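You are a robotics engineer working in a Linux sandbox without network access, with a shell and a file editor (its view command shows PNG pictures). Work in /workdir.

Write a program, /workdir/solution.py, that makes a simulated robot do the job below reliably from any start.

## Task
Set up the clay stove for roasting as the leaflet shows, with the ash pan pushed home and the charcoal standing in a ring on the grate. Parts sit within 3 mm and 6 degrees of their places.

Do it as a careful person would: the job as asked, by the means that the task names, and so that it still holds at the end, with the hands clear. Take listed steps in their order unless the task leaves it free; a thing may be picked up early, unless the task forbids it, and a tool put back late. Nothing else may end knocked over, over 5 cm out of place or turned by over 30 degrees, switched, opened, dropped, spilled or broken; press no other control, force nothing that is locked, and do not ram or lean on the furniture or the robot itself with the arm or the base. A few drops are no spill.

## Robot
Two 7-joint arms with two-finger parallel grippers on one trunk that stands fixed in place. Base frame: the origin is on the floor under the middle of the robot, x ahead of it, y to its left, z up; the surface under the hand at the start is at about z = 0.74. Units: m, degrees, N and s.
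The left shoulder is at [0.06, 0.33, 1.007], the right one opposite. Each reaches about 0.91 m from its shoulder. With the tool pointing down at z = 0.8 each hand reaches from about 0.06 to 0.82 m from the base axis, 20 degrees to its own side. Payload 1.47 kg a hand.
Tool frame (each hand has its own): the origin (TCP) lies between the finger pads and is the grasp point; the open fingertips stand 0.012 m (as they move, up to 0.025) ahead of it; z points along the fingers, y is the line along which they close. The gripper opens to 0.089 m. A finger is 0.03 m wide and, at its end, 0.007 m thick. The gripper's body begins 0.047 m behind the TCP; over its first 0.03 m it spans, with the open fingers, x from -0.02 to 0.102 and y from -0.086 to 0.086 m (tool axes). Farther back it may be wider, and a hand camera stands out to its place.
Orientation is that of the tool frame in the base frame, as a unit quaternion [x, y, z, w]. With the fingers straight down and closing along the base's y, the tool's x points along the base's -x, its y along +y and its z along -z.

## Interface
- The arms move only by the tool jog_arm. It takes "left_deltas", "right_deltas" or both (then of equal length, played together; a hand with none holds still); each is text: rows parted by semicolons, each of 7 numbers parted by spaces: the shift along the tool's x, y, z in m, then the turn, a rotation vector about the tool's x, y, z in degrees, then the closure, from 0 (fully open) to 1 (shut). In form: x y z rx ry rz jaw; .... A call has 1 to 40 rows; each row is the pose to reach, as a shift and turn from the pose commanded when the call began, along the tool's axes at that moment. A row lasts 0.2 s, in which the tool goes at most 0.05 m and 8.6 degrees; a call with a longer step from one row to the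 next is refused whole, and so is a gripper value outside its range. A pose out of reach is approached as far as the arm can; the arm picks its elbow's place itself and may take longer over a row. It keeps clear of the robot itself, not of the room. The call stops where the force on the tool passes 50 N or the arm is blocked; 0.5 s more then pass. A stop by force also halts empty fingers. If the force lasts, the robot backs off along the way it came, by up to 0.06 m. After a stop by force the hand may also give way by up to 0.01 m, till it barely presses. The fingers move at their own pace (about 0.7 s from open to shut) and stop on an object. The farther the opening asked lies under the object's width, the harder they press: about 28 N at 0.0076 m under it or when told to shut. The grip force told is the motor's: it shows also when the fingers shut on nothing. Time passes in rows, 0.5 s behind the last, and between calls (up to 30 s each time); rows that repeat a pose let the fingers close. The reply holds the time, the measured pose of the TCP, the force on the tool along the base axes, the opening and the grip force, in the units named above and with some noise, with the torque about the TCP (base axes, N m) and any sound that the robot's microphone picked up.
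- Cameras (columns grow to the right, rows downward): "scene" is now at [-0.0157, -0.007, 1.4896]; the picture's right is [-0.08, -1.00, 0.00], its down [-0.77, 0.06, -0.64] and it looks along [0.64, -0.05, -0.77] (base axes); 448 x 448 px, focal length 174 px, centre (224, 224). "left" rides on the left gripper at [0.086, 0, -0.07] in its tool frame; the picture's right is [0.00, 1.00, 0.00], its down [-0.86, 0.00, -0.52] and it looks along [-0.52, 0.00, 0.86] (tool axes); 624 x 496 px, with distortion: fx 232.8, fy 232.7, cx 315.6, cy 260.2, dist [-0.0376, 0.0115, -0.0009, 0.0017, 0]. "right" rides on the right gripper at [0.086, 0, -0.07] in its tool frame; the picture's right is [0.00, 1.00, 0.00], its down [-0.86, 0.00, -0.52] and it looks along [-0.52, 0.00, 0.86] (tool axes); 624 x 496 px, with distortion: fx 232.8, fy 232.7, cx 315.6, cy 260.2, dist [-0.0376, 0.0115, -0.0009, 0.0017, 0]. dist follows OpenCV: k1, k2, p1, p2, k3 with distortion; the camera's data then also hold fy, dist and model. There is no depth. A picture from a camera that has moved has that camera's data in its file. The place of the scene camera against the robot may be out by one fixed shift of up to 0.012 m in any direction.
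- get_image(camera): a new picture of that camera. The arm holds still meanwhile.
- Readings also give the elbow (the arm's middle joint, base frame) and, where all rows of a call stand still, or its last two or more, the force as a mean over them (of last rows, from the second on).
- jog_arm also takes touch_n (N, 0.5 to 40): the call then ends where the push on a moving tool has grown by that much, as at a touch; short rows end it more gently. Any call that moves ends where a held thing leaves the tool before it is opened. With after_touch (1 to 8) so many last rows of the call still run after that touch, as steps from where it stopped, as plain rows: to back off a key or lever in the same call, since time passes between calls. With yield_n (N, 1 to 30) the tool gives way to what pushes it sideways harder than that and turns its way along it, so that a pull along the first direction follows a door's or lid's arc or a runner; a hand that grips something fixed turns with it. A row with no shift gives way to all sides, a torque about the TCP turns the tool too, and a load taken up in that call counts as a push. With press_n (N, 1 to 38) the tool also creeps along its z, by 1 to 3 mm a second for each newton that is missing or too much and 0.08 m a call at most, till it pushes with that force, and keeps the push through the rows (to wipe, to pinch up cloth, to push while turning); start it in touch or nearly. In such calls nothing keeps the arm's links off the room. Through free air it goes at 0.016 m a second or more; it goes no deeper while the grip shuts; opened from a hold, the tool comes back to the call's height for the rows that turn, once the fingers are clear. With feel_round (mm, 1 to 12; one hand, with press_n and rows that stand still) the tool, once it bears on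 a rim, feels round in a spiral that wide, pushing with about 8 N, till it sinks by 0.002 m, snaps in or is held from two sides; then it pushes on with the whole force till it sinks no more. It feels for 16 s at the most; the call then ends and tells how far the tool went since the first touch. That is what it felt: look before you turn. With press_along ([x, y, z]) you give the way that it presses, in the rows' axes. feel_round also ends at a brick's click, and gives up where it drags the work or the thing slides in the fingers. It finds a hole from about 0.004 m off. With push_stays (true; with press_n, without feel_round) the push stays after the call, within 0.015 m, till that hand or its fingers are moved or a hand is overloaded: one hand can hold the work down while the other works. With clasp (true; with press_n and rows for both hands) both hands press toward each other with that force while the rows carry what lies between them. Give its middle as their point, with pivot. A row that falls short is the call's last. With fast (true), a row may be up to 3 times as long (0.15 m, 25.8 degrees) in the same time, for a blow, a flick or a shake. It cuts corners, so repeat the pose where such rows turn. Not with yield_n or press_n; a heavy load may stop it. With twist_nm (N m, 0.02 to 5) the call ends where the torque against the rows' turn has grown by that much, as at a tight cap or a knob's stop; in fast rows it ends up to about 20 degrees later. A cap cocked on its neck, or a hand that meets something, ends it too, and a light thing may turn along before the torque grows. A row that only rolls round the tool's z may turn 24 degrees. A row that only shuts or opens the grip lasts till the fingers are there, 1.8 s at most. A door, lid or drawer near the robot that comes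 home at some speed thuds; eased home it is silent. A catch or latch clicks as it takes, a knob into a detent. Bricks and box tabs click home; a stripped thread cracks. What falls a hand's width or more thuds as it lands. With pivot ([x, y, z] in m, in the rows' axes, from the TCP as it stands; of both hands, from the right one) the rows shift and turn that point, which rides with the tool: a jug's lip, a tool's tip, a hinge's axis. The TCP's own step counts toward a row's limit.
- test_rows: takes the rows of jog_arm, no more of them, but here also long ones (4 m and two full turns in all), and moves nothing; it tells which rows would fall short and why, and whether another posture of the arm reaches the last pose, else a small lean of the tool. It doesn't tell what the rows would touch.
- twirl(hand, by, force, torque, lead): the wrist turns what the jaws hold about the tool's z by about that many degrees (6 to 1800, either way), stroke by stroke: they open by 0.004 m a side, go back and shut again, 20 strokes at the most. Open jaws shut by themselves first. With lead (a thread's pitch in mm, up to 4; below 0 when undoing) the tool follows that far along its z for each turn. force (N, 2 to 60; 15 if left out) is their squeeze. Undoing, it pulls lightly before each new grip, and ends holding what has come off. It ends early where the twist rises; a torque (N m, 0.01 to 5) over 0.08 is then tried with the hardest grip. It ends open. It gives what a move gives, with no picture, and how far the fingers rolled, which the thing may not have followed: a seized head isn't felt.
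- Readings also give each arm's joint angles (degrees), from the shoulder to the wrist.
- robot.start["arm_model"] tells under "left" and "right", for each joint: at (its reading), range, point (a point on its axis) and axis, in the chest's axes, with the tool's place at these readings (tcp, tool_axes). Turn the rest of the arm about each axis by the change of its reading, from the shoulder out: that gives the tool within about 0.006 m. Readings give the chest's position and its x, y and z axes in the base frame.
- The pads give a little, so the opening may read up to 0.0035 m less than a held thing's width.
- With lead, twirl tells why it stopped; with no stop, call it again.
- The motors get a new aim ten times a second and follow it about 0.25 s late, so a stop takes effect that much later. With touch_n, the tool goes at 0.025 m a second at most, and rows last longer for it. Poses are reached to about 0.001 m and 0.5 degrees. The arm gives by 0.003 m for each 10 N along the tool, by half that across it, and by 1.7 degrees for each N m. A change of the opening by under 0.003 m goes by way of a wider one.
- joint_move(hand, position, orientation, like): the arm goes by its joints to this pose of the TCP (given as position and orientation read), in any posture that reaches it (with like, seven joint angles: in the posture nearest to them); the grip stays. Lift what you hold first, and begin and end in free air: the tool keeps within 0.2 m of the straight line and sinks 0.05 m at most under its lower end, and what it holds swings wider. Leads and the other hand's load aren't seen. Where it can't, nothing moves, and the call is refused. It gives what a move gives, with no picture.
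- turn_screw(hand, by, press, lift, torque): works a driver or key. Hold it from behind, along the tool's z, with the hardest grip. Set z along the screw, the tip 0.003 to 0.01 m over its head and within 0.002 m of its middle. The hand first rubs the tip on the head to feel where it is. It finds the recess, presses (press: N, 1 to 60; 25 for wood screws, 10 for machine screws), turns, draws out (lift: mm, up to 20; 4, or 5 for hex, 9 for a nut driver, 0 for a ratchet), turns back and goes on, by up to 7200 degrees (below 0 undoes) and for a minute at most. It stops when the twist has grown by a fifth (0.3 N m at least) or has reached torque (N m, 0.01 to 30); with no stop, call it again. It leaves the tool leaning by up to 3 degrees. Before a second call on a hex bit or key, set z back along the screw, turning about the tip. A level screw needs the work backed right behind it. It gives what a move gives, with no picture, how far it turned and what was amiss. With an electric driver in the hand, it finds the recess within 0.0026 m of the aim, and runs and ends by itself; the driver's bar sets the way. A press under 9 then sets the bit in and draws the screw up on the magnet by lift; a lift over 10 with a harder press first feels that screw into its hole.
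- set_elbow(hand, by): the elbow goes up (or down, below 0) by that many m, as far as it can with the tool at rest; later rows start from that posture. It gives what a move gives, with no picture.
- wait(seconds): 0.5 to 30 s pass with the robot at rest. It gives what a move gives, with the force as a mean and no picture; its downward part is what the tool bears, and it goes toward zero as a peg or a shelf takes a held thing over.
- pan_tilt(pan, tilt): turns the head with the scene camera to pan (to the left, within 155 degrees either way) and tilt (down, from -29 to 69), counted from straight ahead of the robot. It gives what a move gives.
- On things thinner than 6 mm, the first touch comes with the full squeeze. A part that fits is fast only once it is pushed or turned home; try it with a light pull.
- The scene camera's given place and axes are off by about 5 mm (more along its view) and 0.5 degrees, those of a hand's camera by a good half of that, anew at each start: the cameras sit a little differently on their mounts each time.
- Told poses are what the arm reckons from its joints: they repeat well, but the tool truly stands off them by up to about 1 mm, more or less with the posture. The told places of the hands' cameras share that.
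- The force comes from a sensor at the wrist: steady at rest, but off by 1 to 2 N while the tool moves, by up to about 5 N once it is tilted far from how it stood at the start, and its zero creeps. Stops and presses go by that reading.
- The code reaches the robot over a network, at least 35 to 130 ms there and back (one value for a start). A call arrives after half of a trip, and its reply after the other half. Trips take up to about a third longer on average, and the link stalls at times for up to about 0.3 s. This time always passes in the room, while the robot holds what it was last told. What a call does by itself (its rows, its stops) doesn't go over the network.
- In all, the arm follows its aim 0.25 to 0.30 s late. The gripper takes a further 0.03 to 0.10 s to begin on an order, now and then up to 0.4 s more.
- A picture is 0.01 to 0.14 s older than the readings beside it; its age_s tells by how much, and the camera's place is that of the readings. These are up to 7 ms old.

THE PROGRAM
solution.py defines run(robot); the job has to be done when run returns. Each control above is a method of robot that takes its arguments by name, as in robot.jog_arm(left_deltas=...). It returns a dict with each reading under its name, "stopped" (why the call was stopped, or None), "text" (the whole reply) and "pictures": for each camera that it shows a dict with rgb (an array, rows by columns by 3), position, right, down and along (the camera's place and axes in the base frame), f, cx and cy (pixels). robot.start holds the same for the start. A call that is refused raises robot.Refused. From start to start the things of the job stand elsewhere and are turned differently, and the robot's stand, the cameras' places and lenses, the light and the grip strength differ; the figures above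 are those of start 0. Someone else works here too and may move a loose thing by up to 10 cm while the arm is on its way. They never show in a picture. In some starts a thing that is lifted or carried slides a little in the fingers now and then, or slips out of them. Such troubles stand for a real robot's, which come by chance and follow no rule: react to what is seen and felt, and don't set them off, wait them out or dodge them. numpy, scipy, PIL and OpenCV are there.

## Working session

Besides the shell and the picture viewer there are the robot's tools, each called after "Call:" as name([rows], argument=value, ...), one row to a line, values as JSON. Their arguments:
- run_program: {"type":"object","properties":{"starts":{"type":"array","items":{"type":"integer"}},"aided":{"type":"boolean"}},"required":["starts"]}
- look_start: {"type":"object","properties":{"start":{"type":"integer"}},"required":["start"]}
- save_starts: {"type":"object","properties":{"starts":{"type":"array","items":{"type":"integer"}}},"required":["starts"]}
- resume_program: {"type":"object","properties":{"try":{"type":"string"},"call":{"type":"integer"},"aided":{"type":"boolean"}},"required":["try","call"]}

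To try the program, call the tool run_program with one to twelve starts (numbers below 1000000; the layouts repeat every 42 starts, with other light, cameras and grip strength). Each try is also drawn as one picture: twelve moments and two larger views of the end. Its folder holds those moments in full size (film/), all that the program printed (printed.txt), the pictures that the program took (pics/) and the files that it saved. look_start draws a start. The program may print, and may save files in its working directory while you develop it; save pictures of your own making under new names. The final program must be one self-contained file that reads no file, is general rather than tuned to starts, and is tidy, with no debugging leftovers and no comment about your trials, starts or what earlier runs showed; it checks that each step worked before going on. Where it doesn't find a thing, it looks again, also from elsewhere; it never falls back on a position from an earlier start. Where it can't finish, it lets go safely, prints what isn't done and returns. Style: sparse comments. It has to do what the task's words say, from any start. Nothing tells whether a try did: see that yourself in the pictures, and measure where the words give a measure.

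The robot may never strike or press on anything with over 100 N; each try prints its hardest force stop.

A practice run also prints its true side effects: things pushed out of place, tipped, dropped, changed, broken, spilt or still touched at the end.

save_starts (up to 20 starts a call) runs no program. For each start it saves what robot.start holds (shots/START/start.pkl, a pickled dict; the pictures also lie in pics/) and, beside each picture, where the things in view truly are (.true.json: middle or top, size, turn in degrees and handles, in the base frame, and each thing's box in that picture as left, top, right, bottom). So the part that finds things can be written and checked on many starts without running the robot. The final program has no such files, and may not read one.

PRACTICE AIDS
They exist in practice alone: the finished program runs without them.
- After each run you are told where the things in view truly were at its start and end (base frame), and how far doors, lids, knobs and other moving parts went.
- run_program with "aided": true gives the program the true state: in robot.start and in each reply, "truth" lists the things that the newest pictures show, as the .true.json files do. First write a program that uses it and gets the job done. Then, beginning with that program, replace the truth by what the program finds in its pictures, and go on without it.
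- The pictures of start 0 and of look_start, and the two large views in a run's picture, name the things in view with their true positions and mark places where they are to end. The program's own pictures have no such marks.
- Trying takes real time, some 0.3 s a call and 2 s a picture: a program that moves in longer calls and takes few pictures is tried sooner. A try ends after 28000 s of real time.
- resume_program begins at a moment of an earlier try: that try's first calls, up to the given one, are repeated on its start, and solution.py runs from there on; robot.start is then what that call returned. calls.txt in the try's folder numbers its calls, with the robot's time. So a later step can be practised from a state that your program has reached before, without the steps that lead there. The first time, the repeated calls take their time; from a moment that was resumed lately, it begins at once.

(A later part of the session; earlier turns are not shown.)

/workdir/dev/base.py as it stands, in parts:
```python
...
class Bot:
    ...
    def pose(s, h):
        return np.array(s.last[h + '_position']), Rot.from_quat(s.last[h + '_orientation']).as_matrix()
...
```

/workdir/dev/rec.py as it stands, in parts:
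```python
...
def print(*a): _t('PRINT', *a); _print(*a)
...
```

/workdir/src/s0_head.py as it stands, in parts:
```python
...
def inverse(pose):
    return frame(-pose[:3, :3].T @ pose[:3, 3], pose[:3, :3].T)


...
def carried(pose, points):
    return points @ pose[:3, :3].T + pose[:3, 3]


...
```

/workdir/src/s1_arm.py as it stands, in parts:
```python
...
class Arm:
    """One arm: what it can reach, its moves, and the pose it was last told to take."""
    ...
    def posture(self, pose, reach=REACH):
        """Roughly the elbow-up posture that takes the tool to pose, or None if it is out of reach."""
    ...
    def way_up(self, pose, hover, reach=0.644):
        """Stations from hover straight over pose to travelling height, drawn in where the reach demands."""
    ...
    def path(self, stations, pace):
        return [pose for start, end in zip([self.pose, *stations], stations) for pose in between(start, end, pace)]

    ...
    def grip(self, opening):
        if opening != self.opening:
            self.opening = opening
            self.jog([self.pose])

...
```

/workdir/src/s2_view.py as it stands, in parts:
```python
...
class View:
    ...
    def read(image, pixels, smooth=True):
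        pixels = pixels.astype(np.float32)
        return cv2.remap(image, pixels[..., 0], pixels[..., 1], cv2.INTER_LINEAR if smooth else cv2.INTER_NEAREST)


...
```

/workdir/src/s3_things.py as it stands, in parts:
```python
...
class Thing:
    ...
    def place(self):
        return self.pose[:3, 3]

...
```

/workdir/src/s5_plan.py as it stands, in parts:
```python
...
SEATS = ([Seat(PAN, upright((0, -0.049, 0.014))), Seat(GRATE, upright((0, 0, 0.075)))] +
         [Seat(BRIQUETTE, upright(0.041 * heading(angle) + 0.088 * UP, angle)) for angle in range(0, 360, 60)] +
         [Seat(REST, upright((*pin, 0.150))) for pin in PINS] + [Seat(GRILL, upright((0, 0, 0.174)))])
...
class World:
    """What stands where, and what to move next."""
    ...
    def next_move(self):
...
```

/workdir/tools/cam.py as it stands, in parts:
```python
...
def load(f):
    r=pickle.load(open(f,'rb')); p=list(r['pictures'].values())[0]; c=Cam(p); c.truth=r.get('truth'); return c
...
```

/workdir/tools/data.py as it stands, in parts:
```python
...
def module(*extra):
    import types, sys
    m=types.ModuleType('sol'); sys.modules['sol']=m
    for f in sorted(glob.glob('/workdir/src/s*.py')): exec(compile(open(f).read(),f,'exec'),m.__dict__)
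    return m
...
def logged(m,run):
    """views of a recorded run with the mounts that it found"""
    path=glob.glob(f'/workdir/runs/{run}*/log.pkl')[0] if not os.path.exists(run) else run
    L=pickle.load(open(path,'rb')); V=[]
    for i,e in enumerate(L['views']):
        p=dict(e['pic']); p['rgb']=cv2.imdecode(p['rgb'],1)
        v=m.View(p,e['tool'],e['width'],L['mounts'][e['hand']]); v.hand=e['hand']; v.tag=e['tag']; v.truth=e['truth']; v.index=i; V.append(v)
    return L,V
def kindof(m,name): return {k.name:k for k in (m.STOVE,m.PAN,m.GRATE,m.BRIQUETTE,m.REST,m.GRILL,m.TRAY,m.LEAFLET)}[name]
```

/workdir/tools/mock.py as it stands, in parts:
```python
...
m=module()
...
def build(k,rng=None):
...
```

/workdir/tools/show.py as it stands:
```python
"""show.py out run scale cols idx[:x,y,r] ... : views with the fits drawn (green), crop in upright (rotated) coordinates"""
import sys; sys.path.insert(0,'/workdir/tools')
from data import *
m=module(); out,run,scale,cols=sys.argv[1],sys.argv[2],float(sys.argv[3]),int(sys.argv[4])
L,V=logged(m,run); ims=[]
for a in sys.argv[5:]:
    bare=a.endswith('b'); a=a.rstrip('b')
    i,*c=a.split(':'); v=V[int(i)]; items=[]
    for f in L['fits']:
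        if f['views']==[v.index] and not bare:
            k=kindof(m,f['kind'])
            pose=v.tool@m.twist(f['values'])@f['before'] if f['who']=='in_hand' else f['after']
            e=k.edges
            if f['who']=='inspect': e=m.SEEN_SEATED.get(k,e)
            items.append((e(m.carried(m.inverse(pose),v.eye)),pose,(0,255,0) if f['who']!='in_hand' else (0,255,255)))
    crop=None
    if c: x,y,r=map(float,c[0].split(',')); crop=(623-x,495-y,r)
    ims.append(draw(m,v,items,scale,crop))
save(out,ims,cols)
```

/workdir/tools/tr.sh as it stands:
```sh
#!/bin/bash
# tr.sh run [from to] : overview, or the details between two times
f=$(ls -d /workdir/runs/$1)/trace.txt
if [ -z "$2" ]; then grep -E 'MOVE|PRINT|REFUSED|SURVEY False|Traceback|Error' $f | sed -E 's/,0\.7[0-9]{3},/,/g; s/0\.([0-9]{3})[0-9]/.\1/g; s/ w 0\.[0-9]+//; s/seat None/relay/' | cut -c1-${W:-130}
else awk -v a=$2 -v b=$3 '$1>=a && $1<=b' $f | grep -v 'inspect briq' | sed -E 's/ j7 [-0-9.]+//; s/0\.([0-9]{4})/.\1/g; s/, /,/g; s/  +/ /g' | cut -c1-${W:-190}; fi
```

```bash
cd /workdir; W=150 tools/tr.sh 015_start37 | head -50; grep -h -B2 -m2 REFUSED runs/015_start{13,24,37,18}/trace.txt | cut -c1-260
```

```text
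  25.7 MOVE briquette  left (.457,.046,43.2) -> (.380,.136,0.0) relay pitch 0 cost 0.3 2.3s
  75.8 MOVE briquette  right (.427,-.058,26.3) -> (.380,-.139,0.0) relay pitch 0 cost 0.3 2.8s
 113.7 MOVE stove  right (.701,-.027,-85.6) -> (.560,.000,-5.6) relay pitch 0 cost 0.0 2.6s
 136.8 MOVE ash pan  right (.758,.171,-95.5) -> (.564,-.054,-15.8) seat 0 pitch 38 cost 3.1 1.4s
 157.6    REFUSED joint_move it found no way there; nothing moved
 173.9 PRINT Looking again, as the right arm has no way there.
 198.6 MOVE ash pan  right (.758,.171,-95.0) -> (.563,-.054,-16.0) seat 0 pitch 38 cost 3.7 1.1s
 232.7    REFUSED joint_move it found no way there; nothing moved
 249.3 PRINT Looking again, as the right arm has no way there.
 298.0 MOVE ash pan  right (.759,.172,-94.7) -> (.564,-.054,-15.8) seat 0 pitch 38 cost 4.5 1.6s
 330.2    REFUSED joint_move it found no way there; nothing moved
 346.8 PRINT Looking again, as the right arm has no way there.
 394.0 MOVE ash pan  right (.760,.173,-94.2) -> (.564,-.054,-15.7) seat 0 pitch 38 cost 5.1 1.8s
 432.0    REFUSED joint_move it found no way there; nothing moved
 448.1 PRINT Looking again, as the right arm has no way there.
 514.7 MOVE ash pan  left (.760,.173,-94.0) -> (.380,-.289,150.0) relay pitch 0 cost 3.6 1.5s
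 565.1 MOVE ash pan  right (.380,-.289,150.0) -> (.564,-.054,-15.8) seat 0 pitch 28 cost 0.2 1.9s
 618.4 MOVE grate  left (.789,.297,24.7) -> (.577,-.007,.815,-15.9) seat 1 pitch 15 cost 1.2 0.1s
 659.7 MOVE briquette  right (.380,-.139,0.8) -> (.537,.004,.828,44.0) seat 5 pitch 0 cost 0.7 0.2s
 693.0 MOVE briquette  left (.378,.136,0.9) -> (.606,.020,.828,44.1) seat 3 pitch 0 cost 0.7 0.1s
 728.3 MOVE briquette  left (.562,.314,41.7) -> (.588,-.046,.828,44.0) seat 7 pitch 0 cost 0.8 0.1s
 738.6 PRINT Looking again, as the briquette is not where it was.
 766.6 MOVE briquette  left (.587,.263,28.6) -> (.587,-.046,.828,-15.7) seat 7 pitch 0 cost 0.8 0.1s
 805.8 MOVE briquette  left (.633,.341,24.6) -> (.549,-.034,.828,44.1) seat 6 pitch 0 cost 1.6 0.1s
 837.1 MOVE briquette  left (.427,.362,33.3) -> (.567,.033,.828,104.0) seat 4 pitch 0 cost 1.6 0.1s
 868.6 MOVE briquette  left (.673,.447,9.5) -> (.616,-.018,.828,-15.9) seat 2 pitch 0 cost 1.8 0.1s
 900.5 MOVE pot rest  right (.481,-.171,0.6) -> (.493,-.027,.890,44.1) seat 9 pitch 0 cost 0.1 0.5s
 937.9 MOVE pot rest  right (.566,-.363,-4.9) -> (.638,-.070,.890,44.3) seat 10 pitch 0 cost 0.1 0.2s
 971.0 MOVE pot rest  right (.494,-.413,2.5) -> (.430,-.378,0.0) relay pitch 0 cost 1.3 0.3s
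 988.7 PRINT Looking again, as a thing slipped out of the right hand.
1017.3 SURVEY False stov(0.577,-0.007,-16) tray(0.627,-0.382,93) tray(0.698,0.259,85) leaf(0.923,-0.347,-90) gril(0.697,-0.378,93)
1052.3 MOVE pot rest  right (.461,-.419,1.4) -> (.380,-.379,0.0) relay pitch 0 cost 1.6 0.4s
1076.9 PRINT Looking again, as a thing slipped out of the right hand.
1130.9 MOVE pot rest  right (.410,-.418,1.0) -> (.480,-.393,0.0) relay pitch 0 cost 1.4 0.2s
1155.8 PRINT Looking again, as a thing slipped out of the right hand.
1211.3 MOVE pot rest  right (.363,-.422,-3.0) -> (.430,-.394,0.0) relay pitch 15 cost 1.5 0.3s
1234.3 PRINT Looking again, as a thing slipped out of the right hand.
1306.5 MOVE pot rest  right (.341,-.412,1.0) -> (.430,-.351,0.0) relay pitch 15 cost 2.5 0.3s
1332.3 PRINT Looking again, as a thing slipped out of the right hand.
1409.3 MOVE pot rest  right (.308,-.408,1.5) -> (.380,-.398,0.0) relay pitch 30 cost 2.8 0.3s
1426.5 PRINT Looking again, as the pot rest is not where it was.
1500.3 MOVE pot rest  right (.308,-.408,0.2) -> (.380,-.399,0.0) relay pitch 15 cost 3.1 0.2s
1523.2 PRINT Looking again, as a thing slipped out of the right hand.
1605.1 MOVE pot rest  right (.264,-.405,-0.9) -> (.355,-.344,0.0) relay pitch 30 cost 3.3 0.2s
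1627.1 PRINT Looking again, as a thing slipped out of the right hand.
1702.6 MOVE pot rest  right (.224,-.380,-1.1) -> (.380,-.155,0.0) relay pitch 42 cost 5.3 0.3s
1726.1 PRINT Looking again, as a thing slipped out of the right hand.
1799.7 MOVE pot rest  right (.186,-.387,-1.9) -> (.380,-.183,0.0) relay pitch 42 cost 5.9 0.3s
1823.6 PRINT Looking again, as a thing slipped out of the right hand.
1900.7 NO MOVE
 239.3    #105 grip l [0.6044, 0.099, 0.8045] w 0.0313 F [0.5, 1.1, 0.7] M [-0.15, 0.11, 0.03] j7 69.5 
 241.5    #106 slide l [0.6043, 0.0992, 1.024] w 0.0313 F [0.8, 0.9, -0.9] M [-0.15, 0.13, 0.01] j7 75.7 
 241.5    REFUSED joint_move it found no way there; nothing moved
--
 232.6    #115 slide l [0.3805, -0.2864, 1.0243] w 0.0624 F [-0.9, 0.0, 0.1] M [0.01, -0.11, 0.04] j7 -37.1 
 232.6 MOVE ash pan  right (0.3800,-0.3132,0.7400,0.0) -> (0.4051,-0.0819,0.7540,-4.3) seat 0 pitch 28 w 0.018 cost 0.5 1.8s
 232.6    REFUSED joint_move it found no way there; nothing moved
--
 154.9    #66 grip r [0.673, 0.1786, 0.779] w 0.0179 F [0.0, -0.1, 0.1] M [0.04, -0.01, 0.0] j7 -107.7 
 157.6    #67 slide r [0.6493, 0.1597, 1.0248] w 0.0179 F [0.1, 0.3, -0.4] M [0.0, 0.15, -0.03] j7 -120.3 
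 157.6    REFUSED joint_move it found no way there; nothing moved
--
 229.4    #99 grip r [0.6751, 0.1785, 0.7785] w 0.0179 F [0.1, 0.4, 0.4] M [0.02, 0.06, 0.01] j7 -109.0 
 232.7    #100 slide r [0.6517, 0.1595, 1.0252] w 0.0179 F [-0.2, 0.1, -1.0] M [0.01, 0.06, -0.01] j7 -120.7 
 232.7    REFUSED joint_move it found no way there; nothing moved
--
 198.5    #83 grip r [0.5362, 0.196, 0.7792] w 0.018 F [0.2, -1.0, 0.3] M [0.13, 0.05, 0.07] j7 -98.7 
 201.0    #84 slide r [0.536, 0.1956, 1.0243] w 0.018 F [0.2, -0.9, -1.5] M [0.14, 0.09, 0.07] j7 -112.5 
 201.0    REFUSED joint_move it found no way there; nothing moved
--
 345.6    #159 grip r [0.5309, 0.1961, 0.7788] w 0.018 F [-0.2, -1.0, 0.1] M [0.17, -0.14, 0.15] j7 -98.7 
 348.3    #160 slide r [0.5315, 0.1952, 1.0245] w 0.018 F [-0.4, -1.4, -0.9] M [0.2, 0.03, 0.12] j7 -112.4 
 348.3    REFUSED joint_move it found no way there; nothing moved
```

```bash
cd /workdir; cat > /tmp/ref.py <<'EOF'
import sys; sys.path.insert(0,'/workdir/tools')
from mock import *
import re
def world_of(run,i):
    L=pickle.load(open(f'/workdir/runs/{run}/log.pkl','rb')); e=L['moves'][i]
    W=m.World([m.Arm(rb,'left'),m.Arm(rb,'right')])
    for n,p in e['world']:
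        th=m.Thing(kindof(m,n),p)
        if th.kind is m.STOVE: W.stove=th
        elif th.kind in(m.TRAY,m.LEAFLET): W.fixtures.append(th)
        else: W.loose.append(th)
    W.seated=[m.SEATS[k] for k in e['seated']]
    return W
if __name__=='__main__':
  for run in ('015_start13','015_start24','015_start37','015_start18'):
    lines=open(f'/workdir/runs/{run}/trace.txt').read().split('\n'); k=-1
    for l in lines:
        if ' MOVE' in l: k+=1; ml=l
        if 'REFUSED' in l: break
    W=world_of(run,k); mv=W.next_move(); print(run,ml[:140]); a=mv.arm
    s=a.way_up(mv.thing.pose@mv.grip.pose,m.HOVER,a.REACH)[-1]
    g=(mv.goal@m.PAN_ENTRY if mv.thing.kind is m.PAN and mv.seat else mv.goal)@mv.grip.pose
    e=a.way_up(g,m.HOVER,a.REACH)[-1]
    for p in (s,e): print('  ',np.round(p[:3,3],3),np.round(p[:3,2],2),np.round(a.posture(p).joints), round(a.posture(p).stretch,3))
EOF
python /tmp/ref.py; grep -n "" runs/015_start18/calls.txt | sed -n '82,86p' | cut -c1-400;  grep -A3 -m1 REFUSED runs/015_start13/trace.txt | cut -c1-200
```

```text
015_start13  224.9 MOVE briquette  left (0.6037,0.0946,0.7400,29.6) -> (0.5889,-0.0205,0.8280,-168.1) seat 5 pitch 15 w 0.031 cost 1.2 0.1s
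   [0.606 0.098 1.025] [-0.13 -0.22 -0.97] [16. 27.  0. 73.  0. 83. 83.] 0.589
   [ 0.586 -0.023  1.025] [ 0.19  0.17 -0.97] [  40.   31.    0.   68.    0.   79. -104.] 0.601
015_start24  232.6 MOVE ash pan  right (0.3800,-0.3132,0.7400,0.0) -> (0.4051,-0.0819,0.7540,-4.3) seat 0 pitch 28 w 0.018 cost 0.5 1.8s
   [ 0.38  -0.397  1.025] [ 0.    0.47 -0.88] [-35. -19.   0. 131.   0.  80.  81.] 0.385
   [ 0.388 -0.313  1.025] [ 0.04  0.47 -0.88] [-23. -26.   0. 138.   0.  71.  98.] 0.351
015_start37  136.8 MOVE ash pan  right (0.7585,0.1718,0.7450,-95.5) -> (0.5640,-0.0547,0.7540,-15.8) seat 0 pitch 38 w 0.018 cost 3.1 1.4s
   [0.649 0.161 1.025] [ 0.61 -0.06 -0.79] [  49.   46.    0.   53.    0.   57. -129.] 0.626
   [ 0.5   -0.28   1.025] [ 0.17  0.59 -0.79] [-16. -10.   0. 129.   0.  54. 109.] 0.392
015_start18  171.0 MOVE ash pan  right (0.6198,0.1857,0.7450,-98.1) -> (0.5512,-0.1053,0.7540,30.4) seat 0 pitch 28 w 0.018 cost 1.4 1.6s
   [0.537 0.198 1.025] [ 0.46 -0.07 -0.88] [  57.   40.    0.   58.    0.   68. -121.] 0.619
   [ 0.645 -0.306  1.025] [-0.24  0.4  -0.88] [ -9.  41.   0.  52.   0. 103.  66.] 0.628
82:82 197.3 s jog_arm
83:83 198.5 s jog_arm
84:84 201.0 s jog_arm
85:85 201.9 s joint_move
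86:86 210.4 s jog_arm
 241.5    REFUSED joint_move it found no way there; nothing moved
 242.3    #108 travel l [0.6048, 0.099, 1.0253] w 0.0313 F [0.6, 0.9, -0.4] M [-0.13, 0.1, 0.02] j7 75.7 
 249.8    #109 probe l [0.604, 0.0989, 0.8543] w 0.0313 F [0.6, 0.8, -0.1] M [-0.1, 0.09, 0.02] j7 70.5 
 252.7    #110 probe l [0.6051, 0.0993, 0.8045] w 0.0313 F [0.3, 1.0, 0.3] M [-0.13, 0.09, 0.03] j7 69.8 TOUCH
```

```bash
cd /workdir; tools/tr.sh 015_start37 971 990; grep -n 'view' runs/015_start37/trace.txt | awk '$2>=971 && $2<=1070' | head -30; python - <<'EOF'
import pickle
L=pickle.load(open('/workdir/dev/layouts.pkl','rb'))
for k in range(42):
    for t in L[k]:
        if t['name'] in('pot rest','charcoal briquette','ash pan','clay grate','round grill'):
            z=t['foot_top_z']
            h={'pot rest':.024,'charcoal briquette':.055,'ash pan':.026,'clay grate':.034,'round grill':.028}[t['name']]
            if abs(z[1]-z[0]-h)>.0015 or min(abs(z[0]-.74),abs(z[0]-.745))>.0015: print(k,t['name'],t['centre'],z,t.get('yaw'),{a:b for a,b in t.items() if a not in('name','centre','foot_top_z','yaw','box','handles')})
EOF
```

```text
 971.0 #476 travel r [.5435,.0265,1.0255] w .0889 F [-0.7,0.9,-0.3] M [-0.13,-0.1,0.0] 
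 971.0 view 124 r inspect
 971.0 fit see_stove stove (.5765,-.0058,.7400,-15.8) 1.00 d [-1.5,1.2,0.0] 0.0
 971.0 fit inspect pot rest (.4916,-.0270,.8900,-15.8) 1.00 d [-0.2,0.2,0.0] -0.0
 971.0 fit inspect pot rest (.6378,-.0681,.8900,-15.8) 1.00 d [0.1,0.4,0.0] -0.0
 971.0 MOVE pot rest right (.4949,-.4138,.7450,2.5) -> (.4300,-.3787,.7400,0.0) seat None pitch 0 w 0.024 cost 1.3 0.3s
 972.7 #478 grip r [.5436,.0267,1.0254] w .0398 F [-0.3,0.1,-0.8] M [-0.05,-0.08,0.02] 
 974.9 #479 travel r [.4941,-.4144,1.0246] w .0398 F [0.4,0.6,-0.4] M [-0.06,0.07,0.02] 
 975.9 #480 slide r [.4949,-.4139,.9763] w .0398 F [0.3,0.4,-0.1] M [-0.05,0.03,0.03] 
 982.4 #481 probe r [.4947,-0.414,.8277] w .0398 F [0.0,0.3,-0.6] M [-0.05,-0.01,0.01] 
 982.4 view 125 r take
 982.4 fit take pot rest (.4949,-.4132,.7450,2.5) 0.74 d [-0.0,0.6,0.0] -0.0
 985.2 #483 probe r [.4947,-0.413,.7783] w .0398 F [0.0,0.4,-0.5] M [-0.06,-0.01,0.01] 
 986.2 #484 grip r [.4949,-0.413,.7784] w .0242 F [0.7,0.3,-0.3] M [-0.06,-0.02,0.01] 
 988.7 #485 slide r [.4972,-.4138,.9888] w 0.0 F [1.2,0.4,2.4] M [-0.09,0.16,0.03] stopped in row 10 (right hand): the held thing left the tool; the commanded pose is now the measured one he
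 988.7 PRINT Looking again,as a thing slipped out of the right hand.
 989.7 #486 grip r [.4958,-.4134,.9857] w 0.016 F [0.1,0.5,-0.3] M [-0.08,0.01,0.02] 
613: 971.0    view 124 r inspect
628: 982.4    view 125 r take
638: 994.3    view 126 l survey
640: 996.6    view 127 l survey
642: 998.2    view 128 l survey
4 pot rest [0.676, -0.286, 0.759] [0.744, 0.774] -127.0 {'size': [0.025, 0.025, 0.024], 'tilt': 11}
```

```bash
cd /workdir; python tools/show.py a.png 015_start37 4 2 125:312,290,110b 125:312,290,110; python - <<'EOF'
import sys; sys.path.insert(0,'/workdir/tools')
from data import *
m=module(); L,V=logged(m,'015_start37')
for i in (0,1,2,3,4,5,6,7,8,9,125,130,131,132,133):
    print(i,[(t['name'],t['centre'],t.get('tilt'),t.get('foot_top_z'),t.get('yaw')) for t in V[i].truth or [] if t['name'] in('pot rest','grill tray') and t['centre'][1]<-.37])
EOF
```

```text
0 [('pot rest', [0.495, -0.415, 0.758], 0, [0.746, 0.77], -134.0)]
1 [('pot rest', [0.495, -0.415, 0.758], 0, [0.746, 0.77], -134.0)]
2 [('pot rest', [0.495, -0.415, 0.758], 0, [0.746, 0.77], -134.0)]
3 [('pot rest', [0.495, -0.415, 0.758], 0, [0.746, 0.77], -134.0)]
4 [('pot rest', [0.495, -0.415, 0.758], 0, [0.746, 0.77], -134.0)]
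5 [('pot rest', [0.495, -0.415, 0.758], 0, [0.746, 0.77], -134.0)]
6 [('pot rest', [0.495, -0.415, 0.758], 0, [0.746, 0.77], -134.0)]
7 [('pot rest', [0.495, -0.415, 0.758], 0, [0.746, 0.77], -134.0), ('grill tray', [0.663, -0.38, 0.747], 0, [0.74, 0.754], -89.0)]
8 [('pot rest', [0.495, -0.415, 0.758], 0, [0.746, 0.77], -134.0), ('grill tray', [0.663, -0.38, 0.747], 0, [0.74, 0.754], -89.0)]
9 [('pot rest', [0.495, -0.415, 0.758], 0, [0.746, 0.77], -134.0)]
125 [('pot rest', [0.495, -0.415, 0.758], 0, [0.746, 0.77], -134.0), ('grill tray', [0.663, -0.38, 0.747], 0, [0.74, 0.754], -89.0)]
130 [('pot rest', [0.461, -0.423, 0.758], 0, [0.746, 0.77], -132.0)]
131 [('pot rest', [0.461, -0.423, 0.758], 0, [0.746, 0.77], -132.0), ('grill tray', [0.628, -0.383, 0.747], 0, [0.74, 0.754], -87.0)]
132 [('pot rest', [0.461, -0.423, 0.758], 0, [0.746, 0.77], -132.0), ('grill tray', [0.628, -0.383, 0.747], 0, [0.74, 0.754], -87.0)]
133 [('pot rest', [0.461, -0.423, 0.758], 0, [0.746, 0.77], -132.0)]
```

View /workdir/v/a.png

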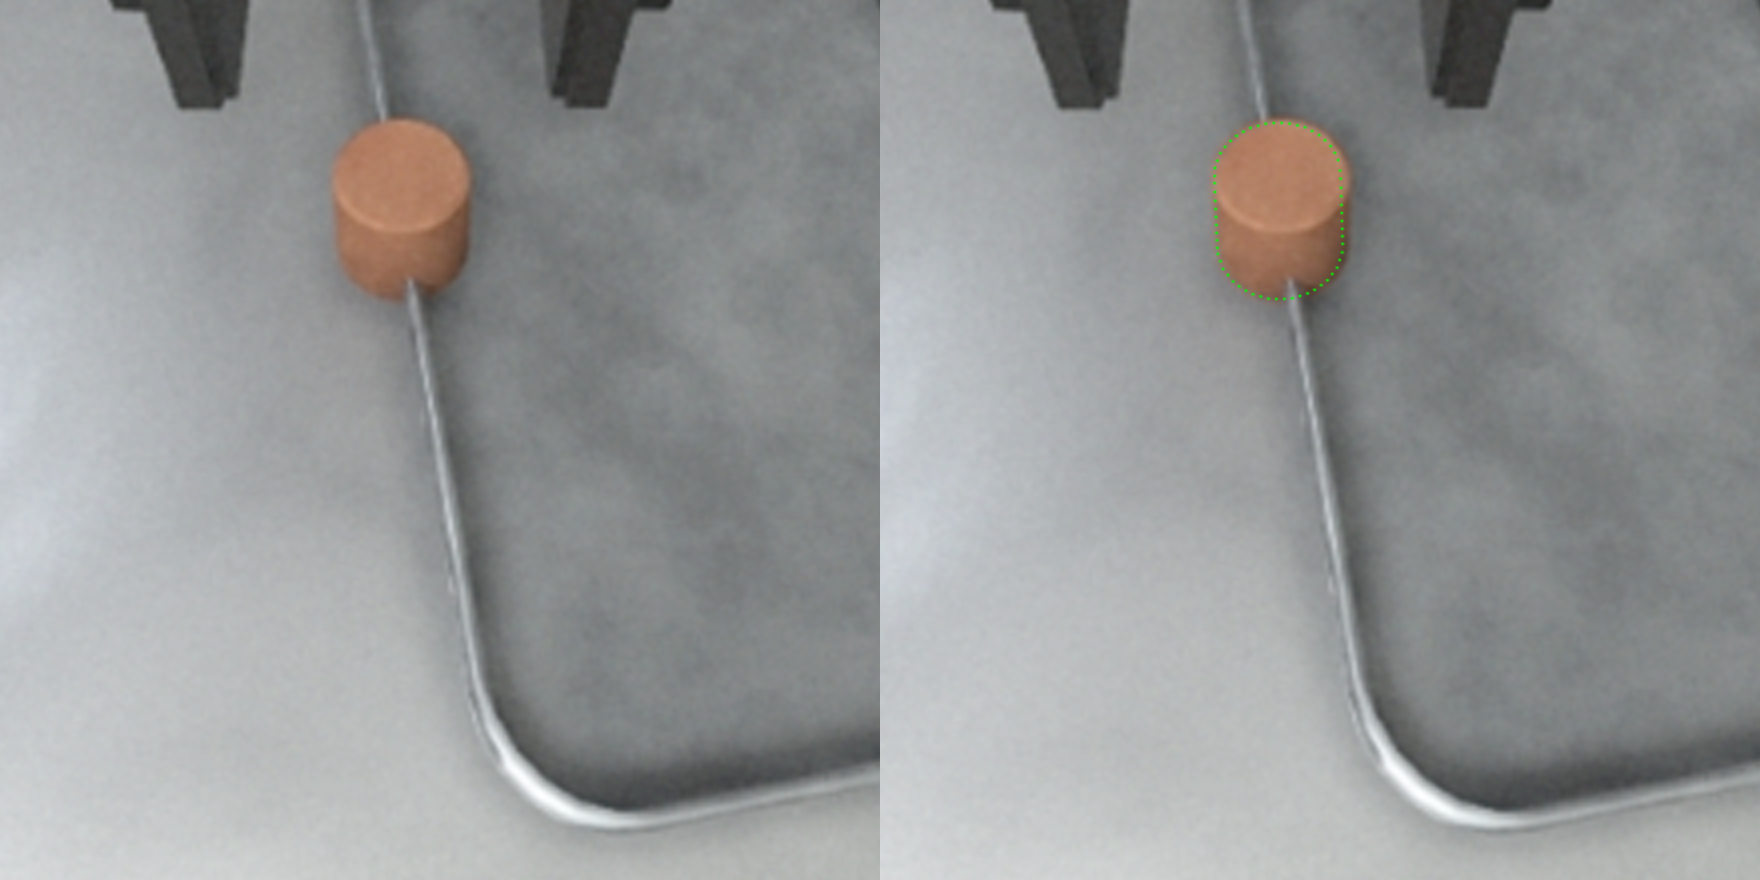

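```bash
cd /workdir; cat > /tmp/ov.py <<'EOF'
import sys; sys.path.insert(0,'/workdir/tools')
from mock import *
for k in range(42):
    W=build(k); n=sum(t['name']=='pot rest' for t in L[k]); out=[]
    for th in W.loose:
        if th.kind in (m.REST,m.BRIQUETTE):
            for tr in W.fixtures:
                if tr.kind is m.TRAY:
                    p=np.abs(m.carried(m.inverse(tr.pose),th.place)[:2])-(0.128,0.168)
                    d=np.linalg.norm(np.maximum(p,0))+min(p.max(),0)
                    r=0.012 if th.kind is m.REST else 0.0155
                    if abs(d)<r+0.012: out.append(f'{th.kind.name[:4]} {d*1000:.0f} z{th.place[2]:.3f}')
    print(k,n,out) if out or n<3 else None
EOF
python /tmp/ov.py
```

```text
0 3 ['briq 21 z0.740']
2 3 ['pot  -23 z0.745', 'pot  16 z0.740']
5 3 ['pot  -18 z0.745']
10 2 []
31 3 ['briq -18 z0.745']
34 3 ['pot  14 z0.740']
```

```bash
cd /workdir; python - <<'EOF'
import pickle
L=pickle.load(open('/workdir/dev/layouts.pkl','rb'))
for t in L[37]:
    if t['name'] in('pot rest','grill tray','round grill'): print({a:b for a,b in t.items() if a!='box'})
for t in L[10]:
    if t['name'] in('pot rest','grill tray','round grill'): print({a:b for a,b in t.items() if a!='box'})
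EOF
python - <<'EOF'
import sys; sys.path.insert(0,'/workdir/tools')
from mock import *
W=build(37)
for th in W.loose:
    if th.kind is m.REST:
        for tr in W.fixtures: print(th.place, tr.kind.name, m.carried(m.inverse(tr.pose),th.place).round(3))
EOF
```

```text
{'name': 'pot rest', 'centre': [0.495, -0.415, 0.758], 'size': [0.025, 0.025, 0.024], 'yaw': -134.0, 'tilt': 0, 'foot_top_z': [0.746, 0.77]}
{'name': 'pot rest', 'centre': [0.567, -0.365, 0.757], 'size': [0.025, 0.025, 0.024], 'yaw': -36.0, 'tilt': 0, 'foot_top_z': [0.745, 0.769]}
{'name': 'pot rest', 'centre': [0.482, -0.171, 0.752], 'size': [0.025, 0.025, 0.024], 'yaw': -1.0, 'tilt': 0, 'foot_top_z': [0.74, 0.764]}
{'name': 'round grill', 'centre': [0.708, -0.38, 0.759], 'size': [0.196, 0.196, 0.028], 'yaw': -89.0, 'tilt': 0, 'foot_top_z': [0.745, 0.773]}
{'name': 'pot rest', 'centre': [0.341, 0.021, 0.752], 'size': [0.025, 0.025, 0.024], 'yaw': 14.0, 'tilt': 0, 'foot_top_z': [0.74, 0.764]}
{'name': 'pot rest', 'centre': [0.374, -0.143, 0.752], 'size': [0.025, 0.025, 0.024], 'yaw': -105.0, 'tilt': 0, 'foot_top_z': [0.74, 0.764]}
{'name': 'round grill', 'centre': [0.582, -0.299, 0.759], 'size': [0.196, 0.196, 0.028], 'yaw': -20.0, 'tilt': 0, 'foot_top_z': [0.745, 0.773]}
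```

```bash
cd /workdir; python - <<'EOF'
import pickle,collections
L=pickle.load(open('/workdir/dev/layouts.pkl','rb'))
for k in range(42):
    c=collections.Counter(t['name'] for t in L[k])
    miss=[f'{n}:{c[n]}' for n,w in(('pot rest',3),('charcoal briquette',6),('grill tray',1),('charcoal tray',1),('round grill',1),('ash pan',1),('clay grate',1)) if c[n]!=w]
    odd=[(t['name'],t['centre'],t['foot_top_z'],t['tilt']) for t in L[k] if t['name'] in('pot rest','charcoal briquette','ash pan','clay grate','round grill') and (t['foot_top_z'][0] not in(.74,.745) or t['tilt'])]
    if miss or odd: print(k,miss,odd)
print(set(t['name'] for k in range(42) for t in L[k]))
EOF
```

```text
0 ['grill tray:0'] []
1 ['grill tray:0'] []
2 ['charcoal tray:0'] []
4 ['grill tray:0'] [('pot rest', [0.676, -0.286, 0.759], [0.744, 0.774], 11)]
5 ['charcoal briquette:5'] []
6 ['grill tray:0'] []
8 ['grill tray:0', 'charcoal tray:0'] []
9 ['grill tray:0'] []
10 ['pot rest:2', 'grill tray:0'] []
11 ['grill tray:0', 'charcoal tray:0'] []
12 ['grill tray:0', 'charcoal tray:0'] []
13 ['grill tray:0', 'charcoal tray:0'] []
14 ['charcoal briquette:5', 'charcoal tray:0'] []
15 ['grill tray:0', 'charcoal tray:0'] []
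17 ['charcoal tray:0'] []
18 ['grill tray:0'] []
19 ['grill tray:0', 'charcoal tray:0'] []
20 ['grill tray:0'] []
22 ['charcoal tray:0'] []
23 ['charcoal tray:0'] []
24 ['grill tray:0', 'charcoal tray:0'] []
25 ['charcoal briquette:5', 'charcoal tray:0'] []
26 ['grill tray:0', 'charcoal tray:0'] []
27 ['grill tray:0'] []
28 ['charcoal tray:0'] []
29 ['grill tray:0'] []
30 ['charcoal briquette:5'] []
32 ['grill tray:0', 'charcoal tray:0'] []
33 ['grill tray:0', 'charcoal tray:0'] []
34 ['charcoal tray:0'] []
35 ['grill tray:0', 'charcoal tray:0'] []
36 ['grill tray:0'] []
37 ['grill tray:0', 'charcoal tray:0'] [('pot rest', [0.495, -0.415, 0.758], [0.746, 0.77], 0)]
38 ['grill tray:0'] []
39 ['grill tray:0', 'charcoal tray:0'] []
40 ['grill tray:0'] []
41 ['grill tray:0', 'charcoal tray:0'] []
{'clay grate', 'round grill', 'clay stove', 'pot rest', 'charcoal tray', 'grill tray', 'ash pan', 'charcoal briquette'}
```

```bash
cd /workdir; for r in runs/0*_start*; do [ -f $r/trace.txt ] && [ $r != runs/015_start37 ] && grep -B3 -E 'PRINT.*(slipped|missed|met some|did not come|in the way|stopped short)' $r/trace.txt | sed -E 's/ j7 [-0-9.]+//; s/0\.([0-9]{4})/.\1/g; s/, /,/g; s/  +/ /g; s/ M \[[^]]*\]//' | cut -c1-150 | sed "s/^/$(basename $r | cut -c1-3,10-) /"; done; grep -h 'fit in_hand' runs/01[235]*/trace.txt | awk -F'[][]' '{split($2,a,", "); if (a[1]^2+a[3]^2>6) print}' | cut -c1-120
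```

```text
0120  437.0 fit take briquette (.4467,.3758,.7400,-17.0) 0.64 d [0.3,-1.6,0.0] 2.8
0120  439.8 #217 probe l [.4454,.3755,.8012] w .0477 F [0.0,0.1,-0.4] 
0120  441.0 #218 grip l [.4453,.3755,.8013] w 0.0 F [0.0,0.1,-0.2] 
0120  441.0 PRINT Looking again,as the fingers missed the briquette.
0131  56.4 fit take briquette (.4767,.0605,.7400,-0.0) 0.62 d [1.3,0.1,0.0] 2.9
0131  59.2 #26 probe l [.4758,.0604,.8014] w .0467 F [-0.7,0.1,0.3] 
0131  60.4 #27 grip l [.4758,.0604,.8013] w 0.0 F [-0.1,0.1,0.2] 
0131  60.4 PRINT Looking again,as the fingers missed the briquette.
0131 --
0131  644.9 #306 probe r [.6402,-0.47,.7873] w 0.008 F [-0.6,0.6,-1.6] TOUCH
0131  645.9 #307 grip r [.6392,-.4702,.7874] w .0148 F [0.1,0.5,-0.2] 
0131  648.6 #308 slide r [.6389,-.4701,1.0245] w .0148 F [0.2,-0.2,-0.2] 
0131  648.6 PRINT Looking again,as the grill did not come down on its place.
0132  523.0 #249 probe r [.4913,-.1467,.7722] w .0238 F [0.1,-0.3,0.1] TOUCH
0132  524.0 #250 grip r [.4924,-.1467,.7723] w .0317 F [0.1,0.0,-0.2] 
0132  526.6 #251 slide r [.4914,-.1472,1.0244] w .0317 F [0.1,-0.3,-0.7] 
0132  526.6 PRINT Looking again,as the pot rest did not come down on its place.
0132 --
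0132  577.4 #278 probe r [0.488,-.1481,.7764] w .0399 F [0.1,-0.1,-0.2] 
0132  578.6 #279 grip r [.4879,-.1481,.7763] w .0238 F [0.4,0.0,-0.2] 
0132  580.4 #280 slide r [.4906,-.1468,0.912] w 0.0 F [0.6,0.2,3.0] stopped in row 7 (right hand): the held thing left the tool; the commanded pose is now 
0132  580.4 PRINT Looking again,as the right arm stopped short: stopped in row 7 (right hand): the held thing left the tool; the commanded pose is now the 
0139  118.6 #50 probe l [.6095,.2425,.7781] w .0343 F [-0.3,-0.1,-0.2] 
0139  119.6 #51 grip l [.6095,.2426,.7782] w 0.018 F [0.1,0.0,0.1] 
0139  122.0 #52 slide l [.6106,.2422,.9605] w 0.0 F [-0.4,0.1,1.3] stopped in row 9 (left hand): the held thing left the tool; the commanded pose is now th
0139  122.0 PRINT Looking again,as the left arm stopped short: stopped in row 9 (left hand): the held thing left the tool; the commanded pose is now the me
0139 --
0139  317.2 #134 probe l [0.622,0.356,0.787] w .0337 F [-0.5,0.0,0.2] 
0139  318.5 #135 grip l [.6217,.3559,.7873] w 0.018 F [-1.2,-0.3,0.4] 
0139  321.2 #136 slide l [.6225,.3561,1.0051] w 0.0 F [-0.4,-0.1,-0.4] stopped in row 10 (left hand): the held thing left the tool; the commanded pose is n
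0139  321.2 PRINT Looking again,as the left arm stopped short: stopped in row 10 (left hand): the held thing left the tool; the commanded pose is now the m
01513  431.7 #207 grip l [.8366,.4617,.8054] w .0313 F [0.3,-0.8,0.4] 
01513  433.9 #208 slide l [.8305,.4607,1.0247] w .0269 F [0.4,-0.9,-0.2] heard: thud
01513  435.0 #209 travel l [.8207,.4138,1.0274] w 0.0 F [0.6,-5.5,1.0] stopped (left hand): the held thing left the tool; the commanded pose is now the meas
01513  435.0 PRINT Looking again,as a thing slipped out of the left hand.
01513 --
01513  550.2 #266 probe l [.8318,.4589,0.806] w .0477 F [0.5,-0.8,0.5] 
01513  551.4 #267 grip l [.8312,.4591,.8056] w .0313 F [0.3,-0.7,0.2] 
01513  553.7 #268 slide l [.8318,.4593,1.0038] w 0.0 F [0.7,-0.2,1.2] stopped in row 8 (left hand): the held thing left the tool; the commanded pose is now 
01513  553.7 PRINT Looking again,as a thing slipped out of the left hand.
01518  263.5 #114 probe r [.5364,.1956,.7794] w .0345 F [-0.4,-0.9,0.3] 
01518  264.7 #115 grip r [.5364,.1957,.7794] w 0.018 F [-0.5,-1.0,0.0] 
01518  266.6 #116 slide r [.5372,0.195,0.921] w 0.0 F [-0.2,-0.9,1.3] stopped in row 8 (right hand): the held thing left the tool; the commanded pose is now
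01518  266.6 PRINT Looking again,as a thing slipped out of the right hand.
01518 --
01518 1452.0 #733 probe r [.5443,.1939,.7793] w .0339 F [-0.7,-0.9,0.3] 
01518 1453.0 #734 grip r [.5443,0.194,.7794] w 0.018 F [-0.7,-0.8,0.5] 
01518 1456.0 #735 slide r [.5445,.1937,1.0254] w 0.0 F [-0.6,-0.8,0.2] stopped in row 10 (right hand): the held thing left the tool; the commanded pose is n
01518 1456.0 PRINT Looking again,as a thing slipped out of the right hand.
01518 --
01518 3806.0 #1949 probe r [0.337,.3993,.7742] w .0345 F [-1.3,-0.1,-0.1] 
01518 3807.2 #1950 grip r [0.337,.3993,.7745] w 0.018 F [-1.0,0.4,0.6] 
01518 3810.2 #1951 slide r [.3245,.3659,1.0255] w 0.0 F [-0.7,-0.7,-0.2] stopped in row 10 (right hand): the held thing left the tool; the commanded pose is
01518 3810.2 PRINT Looking again,as a thing slipped out of the right hand.
01518 --
01518 3901.6 #2004 travel l [.2225,.5105,1.0249] w .0717 F [-1.3,0.7,0.8] 
01518 3902.7 #2005 slide l [.2229,.5105,.9736] w .0717 F [-1.5,0.4,0.9] 
01518 3908.1 #2006 probe l [.2232,.5105,.8626] w .0717 F [-1.2,0.3,0.6] TOUCH
01518 3908.1 PRINT Looking again,as something is in the way.
01518 --
01518 3994.0 #2058 travel l [.2239,.5114,1.025] w .0717 F [-2.2,1.1,1.5] 
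01518 3995.8 #2059 slide l [.2239,.5115,.9749] w .0717 F [-1.8,0.5,0.9] 
01518 4000.5 #2060 probe l [.2249,.5119,.8795] w .0717 F [-1.9,0.9,1.2] TOUCH
01518 4000.5 PRINT Looking again,as something is in the way.
01518 --
01518 4083.4 #2112 travel l [.2219,.5083,1.0248] w .0717 F [-1.7,0.5,0.6] 
01518 4084.5 #2113 slide l [.2216,.5079,0.974] w .0717 F [-1.9,0.5,1.4] 
01518 4090.2 #2114 probe l [.2219,.5084,.8571] w .0717 F [-1.7,0.6,1.3] TOUCH
01518 4090.2 PRINT Looking again,as something is in the way.
01518 --
01518 4174.3 #2166 travel l [.2228,.5102,1.025] w .0717 F [-1.6,0.9,1.4] 
01518 4175.3 #2167 slide l [.2224,.5094,.9742] w .0717 F [-1.7,0.9,1.5] 
01518 4180.2 #2168 probe l [.2225,.5094,.8745] w .0717 F [-1.8,1.2,1.5] TOUCH
01518 4180.2 PRINT Looking again,as something is in the way.
01518 --
01518 4271.1 #2220 travel l [.2247,.5103,1.0251] w .0717 F [-2.0,1.6,2.0] 
01518 4272.1 #2221 slide l [0.224,.5109,.9741] w .0717 F [-2.2,1.8,2.1] 
01518 4276.5 #2222 probe l [.2242,.5107,.8875] w .0717 F [-1.9,1.6,2.0] TOUCH
01518 4276.5 PRINT Looking again,as something is in the way.
01524  79.8 #38 probe l [.8565,.0715,.7713] w 0.071 F [-0.2,0.5,-0.4] 
01524  81.3 #39 grip l [.8555,.0717,.7718] w .0562 F [0.1,0.8,-0.2] 
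01524  83.4 #40 slide l [0.857,.0719,.9264] w 0.0 F [0.0,2.1,-1.3] stopped in row 8 (left hand): the held thing left the tool; the commanded pose is now the
01524  83.4 PRINT Looking again,as a thing slipped out of the left hand.
01524 --
01524  133.1 #65 probe l [.8437,.0746,0.772] w 0.071 F [-0.2,0.3,0.0] 
01524  134.8 #66 grip l [.8438,.0748,.7712] w .0562 F [-0.1,0.6,-0.4] 
01524  137.4 #67 slide l [.8127,.0854,.9965] w 0.0 F [-0.5,0.5,-2.1] stopped in row 10 (left hand): the held thing left the tool; the commanded pose is now 
01524  137.4 PRINT Looking again,as a thing slipped out of the left hand.
01524 --
01524  283.4 #141 probe r [.3797,-.3994,.7742] w .0335 F [0.2,-0.2,-0.1] 
01524  284.6 #142 grip r [0.38,-.3992,.7748] w .0179 F [-0.3,0.7,1.8] 
01524  287.1 #143 slide r [.3804,-.3996,.9906] w 0.0 F [-0.6,0.0,1.5] stopped in row 10 (right hand): the held thing left the tool; the commanded pose is no
01524  287.1 PRINT Looking again,as a thing slipped out of the right hand.
01541  139.9 #56 probe l [.4577,-.0382,.8015] w .0473 F [0.2,0.1,0.0] 
01541  141.0 #57 grip l [.4576,-.0381,.8016] w .0312 F [0.2,0.2,0.1] 
01541  143.3 #58 slide l [.4582,-.0378,1.0027] w 0.0 F [-0.1,0.4,2.7] stopped in row 8 (left hand): the held thing left the tool; the commanded pose is now 
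01541  143.3 PRINT Looking again,as a thing slipped out of the left hand.
 142.7    fit in_hand [0.1, -0.1, 3.9] [0.0, 0.1, -0.0] 0.76
 446.3    fit in_hand [0.5, -0.2, 2.5] [0.0, -0.0, -0.0] 0.71
 624.4    fit in_hand [3.5, 0.1, 6.8] [-0.0, -4.3, 0.2] 0.53
 244.1    fit in_hand [0.9, -0.3, 4.3] [0.0, -0.3, 6.2] 0.76
 463.2    fit in_hand [0.5, -0.4, 3.6] [0.0, 0.2, -0.0] 0.67
 768.4    fit in_hand [-0.5, -0.3, 2.9] [0.2, 0.1, -0.2] 0.72
 350.8    fit in_hand [-0.2, 0.0, 4.8] [0.0, -0.2, 0.3] 0.85
 531.5    fit in_hand [0.4, -0.1, 3.3] [0.0, 0.0, -0.0] 0.63
 385.6    fit in_hand [0.0, -0.0, 5.1] [0.1, 0.2, -0.2] 0.79
 405.6    fit in_hand [0.3, 0.1, 2.9] [-0.0, -0.0, 0.0] [0.43, 0.43, 0.43, 0.22, 0.22, 0.24, 0.25]
 784.4    fit in_hand [-0.0, 0.0, 5.1] [-0.0, -0.3, 0.1] [0.79, 0.78, 0.78, 0.77, 0.78, 0.42, 0.42]
 522.0    fit in_hand [0.3, -0.1, 3.4] [0.0, -0.0, -0.0] [0.81, 0.81, 0.81, 0.78, 0.79, 0.31, 0.31]
 553.9    fit in_hand [0.6, -0.2, 7.7] [0.0, 0.0, -0.0] [0.29, 0.61, 0.61, 0.6, 0.61, 0.35, 0.34]
 718.0    fit in_hand [-2.6, -0.3, 3.1] [0.0, -0.0, 0.0] [0.45, 0.46, 0.56, 0.26, 0.58, 0.09, 0.18]
 748.7    fit in_hand [0.2, -0.1, 4.6] [0.0, -0.0, -0.1] [0.69, 0.69, 0.69, 0.69, 0.69, 0.42, 0.41]
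 590.0    fit in_hand [-5.4, -0.1, 4.0] [0.0, -0.0, 0.0] [0.32, 0.32, 0.32, 0.28, 0.36, 0.16, 0.23]
 116.8    fit in_hand [-0.6, -0.0, 2.8] [0.0, -0.0, -0.0] [0.68, 0.75, 0.58, 0.28, 0.25, 0.26, 0.15]
 304.8    fit in_hand [-0.2, -0.2, 2.6] [0.0, -0.0, 0.0] [0.32, 0.36, 0.36, 0.22, 0.22, 0.21, 0.21]
 453.0    fit in_hand [0.5, 0.1, 4.3] [-0.0, -0.0, 0.0] [0.71, 0.71, 0.71, 0.72, 0.72, 0.34, 0.34]
 531.2    fit in_hand [0.6, 0.1, 3.3] [-0.0, -0.0, -0.0] [0.68, 0.68, 0.68, 0.23, 0.23, 0.24, 0.23]
 280.2    fit in_hand [-0.4, 0.1, 2.5] [-0.0, -0.0, 0.0] [0.67, 0.79, 0.65, 0.71, 0.18, 0.19, 0.15]
 531.5    fit in_hand [1.2, -0.0, 3.2] [-0.0, 0.2, 0.0] [0.26, 0.66, 0.66, 0.68, 0.67, 0.24, 0.24]
 628.7    fit in_hand [0.6, 0.0, 3.9] [0.0, 0.0, -0.0] [0.59, 0.59, 0.59, 0.56, 0.56, 0.3, 0.29]
```

```bash
cd /workdir; cat > /tmp/sl.py <<'EOF'
import sys,glob,re,pickle
for r in sorted(glob.glob('/workdir/runs/01[2-9]*_start*'))+sorted(glob.glob('/workdir/runs/0[2-9]*_start*')):
    if len(sys.argv)>1 and not any(a in r for a in sys.argv[1:]): continue
    if '015_start37' in r: continue
    try: lines=open(r+'/trace.txt').read().split('\n')
    except: continue
    ev=[]
    for i,l in enumerate(lines):
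        if ' MOVE' in l: mv=l
        if 'PRINT' in l and ('slipped' in l or 'left the tool' in l):
            vs=[int(re.search(r'view (\d+)',x).group(1)) for x in lines[i:i+40] if ' view ' in x][:8]
            ev.append((l.split()[0],mv,vs))
    if not ev: continue
    L=pickle.load(open(r+'/log.pkl','rb'))
    for t,mv,vs in ev:
        kind=re.search(r'MOVE (\w+ ?\w*?) +(LYING)? ?(left|right) \(([-\d.]+),([-\d.]+)',mv); name=kind.group(1).split()[-1]; x,y=float(kind.group(4)),float(kind.group(5))
        c=[tt for v in vs for tt in L['views'][v]['truth'] or [] if name in tt['name'] and 'tray' not in tt['name']]
        c=sorted(c,key=lambda tt:(tt['centre'][0]-x)**2+(tt['centre'][1]-y)**2)
        odd=[tt for tt in c if tt['tilt']>3]
        print(r[14:],t,name,(x,y),'->',[(tt['centre'],tt['tilt']) for tt in (odd or c)[:1]])
EOF
python /tmp/sl.py
```

```text
013_start2 580.4 rest (0.4924, -0.146) -> [([0.469, -0.146, 0.752], 92)]
013_start9 122.0 pan (0.6921, 0.2423) -> [([0.676, 0.24, 0.758], 0)]
013_start9 321.2 grate (0.6231, 0.3571) -> [([0.623, 0.355, 0.762], 0)]
015_start13 435.0 briquette (0.8453, 0.4647) -> [([0.838, 0.462, 0.767], 0)]
015_start13 553.7 briquette (0.8386, 0.4614) -> [([0.839, 0.462, 0.767], 0)]
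015_start18 266.6 pan (0.6199, 0.1853) -> [([0.615, 0.184, 0.758], 0)]
015_start18 1456.0 pan (0.6327, 0.1934) -> [([0.559, 0.191, 0.763], 3)]
015_start18 3810.2 pan (0.4103, 0.4366) -> [([0.207, 0.495, 0.753], 0)]
015_start24 83.4 pan (0.8849, 0.0641) -> [([0.869, 0.064, 0.753], 0)]
015_start24 137.4 pan (0.8689, 0.0629) -> [([0.852, 0.074, 0.753], 0)]
015_start24 287.1 pan (0.3802, -0.3141) -> [([0.381, -0.351, 0.753], 0)]
015_start41 143.3 briquette (0.4559, -0.0386) -> [([0.482, -0.077, 0.756], 90)]
```

```bash
cd /workdir; tools/tr.sh 015_start18 3880 3910 | cut -c1-170; grep -n '#2006\|#2060' runs/015_start18/trace.txt | cut -c1-200; ls runs/015_start18 | head
```

```text
3899.7 #2003 grip l [.2804,.4939,1.0798] w .0717 F [-1.3,-0.7,0.2] M [0.11,-0.21,0.03] 
3901.6 #2004 travel l [.2225,.5105,1.0249] w .0717 F [-1.3,0.7,0.8] M [-0.06,-0.2,0.08] 
3902.7 #2005 slide l [.2229,.5105,.9736] w .0717 F [-1.5,0.4,0.9] M [-0.01,-0.24,0.08] 
3908.1 #2006 probe l [.2232,.5105,.8626] w .0717 F [-1.2,0.3,0.6] M [-0.01,-0.2,0.07] TOUCH
3908.1 PRINT Looking again,as something is in the way.
2163:3908.1    #2006 probe l [0.2232, 0.5105, 0.8626] w 0.0717 F [-1.2, 0.3, 0.6] M [-0.01, -0.2, 0.07] j7 -2.4 TOUCH
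2220:4000.5    #2060 probe l [0.2249, 0.5119, 0.8795] w 0.0717 F [-1.9, 0.9, 1.2] M [-0.05, -0.3, 0.17] j7 -1.2 TOUCH
calls.txt
film
film.png
log.pkl
pics
printed.txt
solution.py
trace.txt
```

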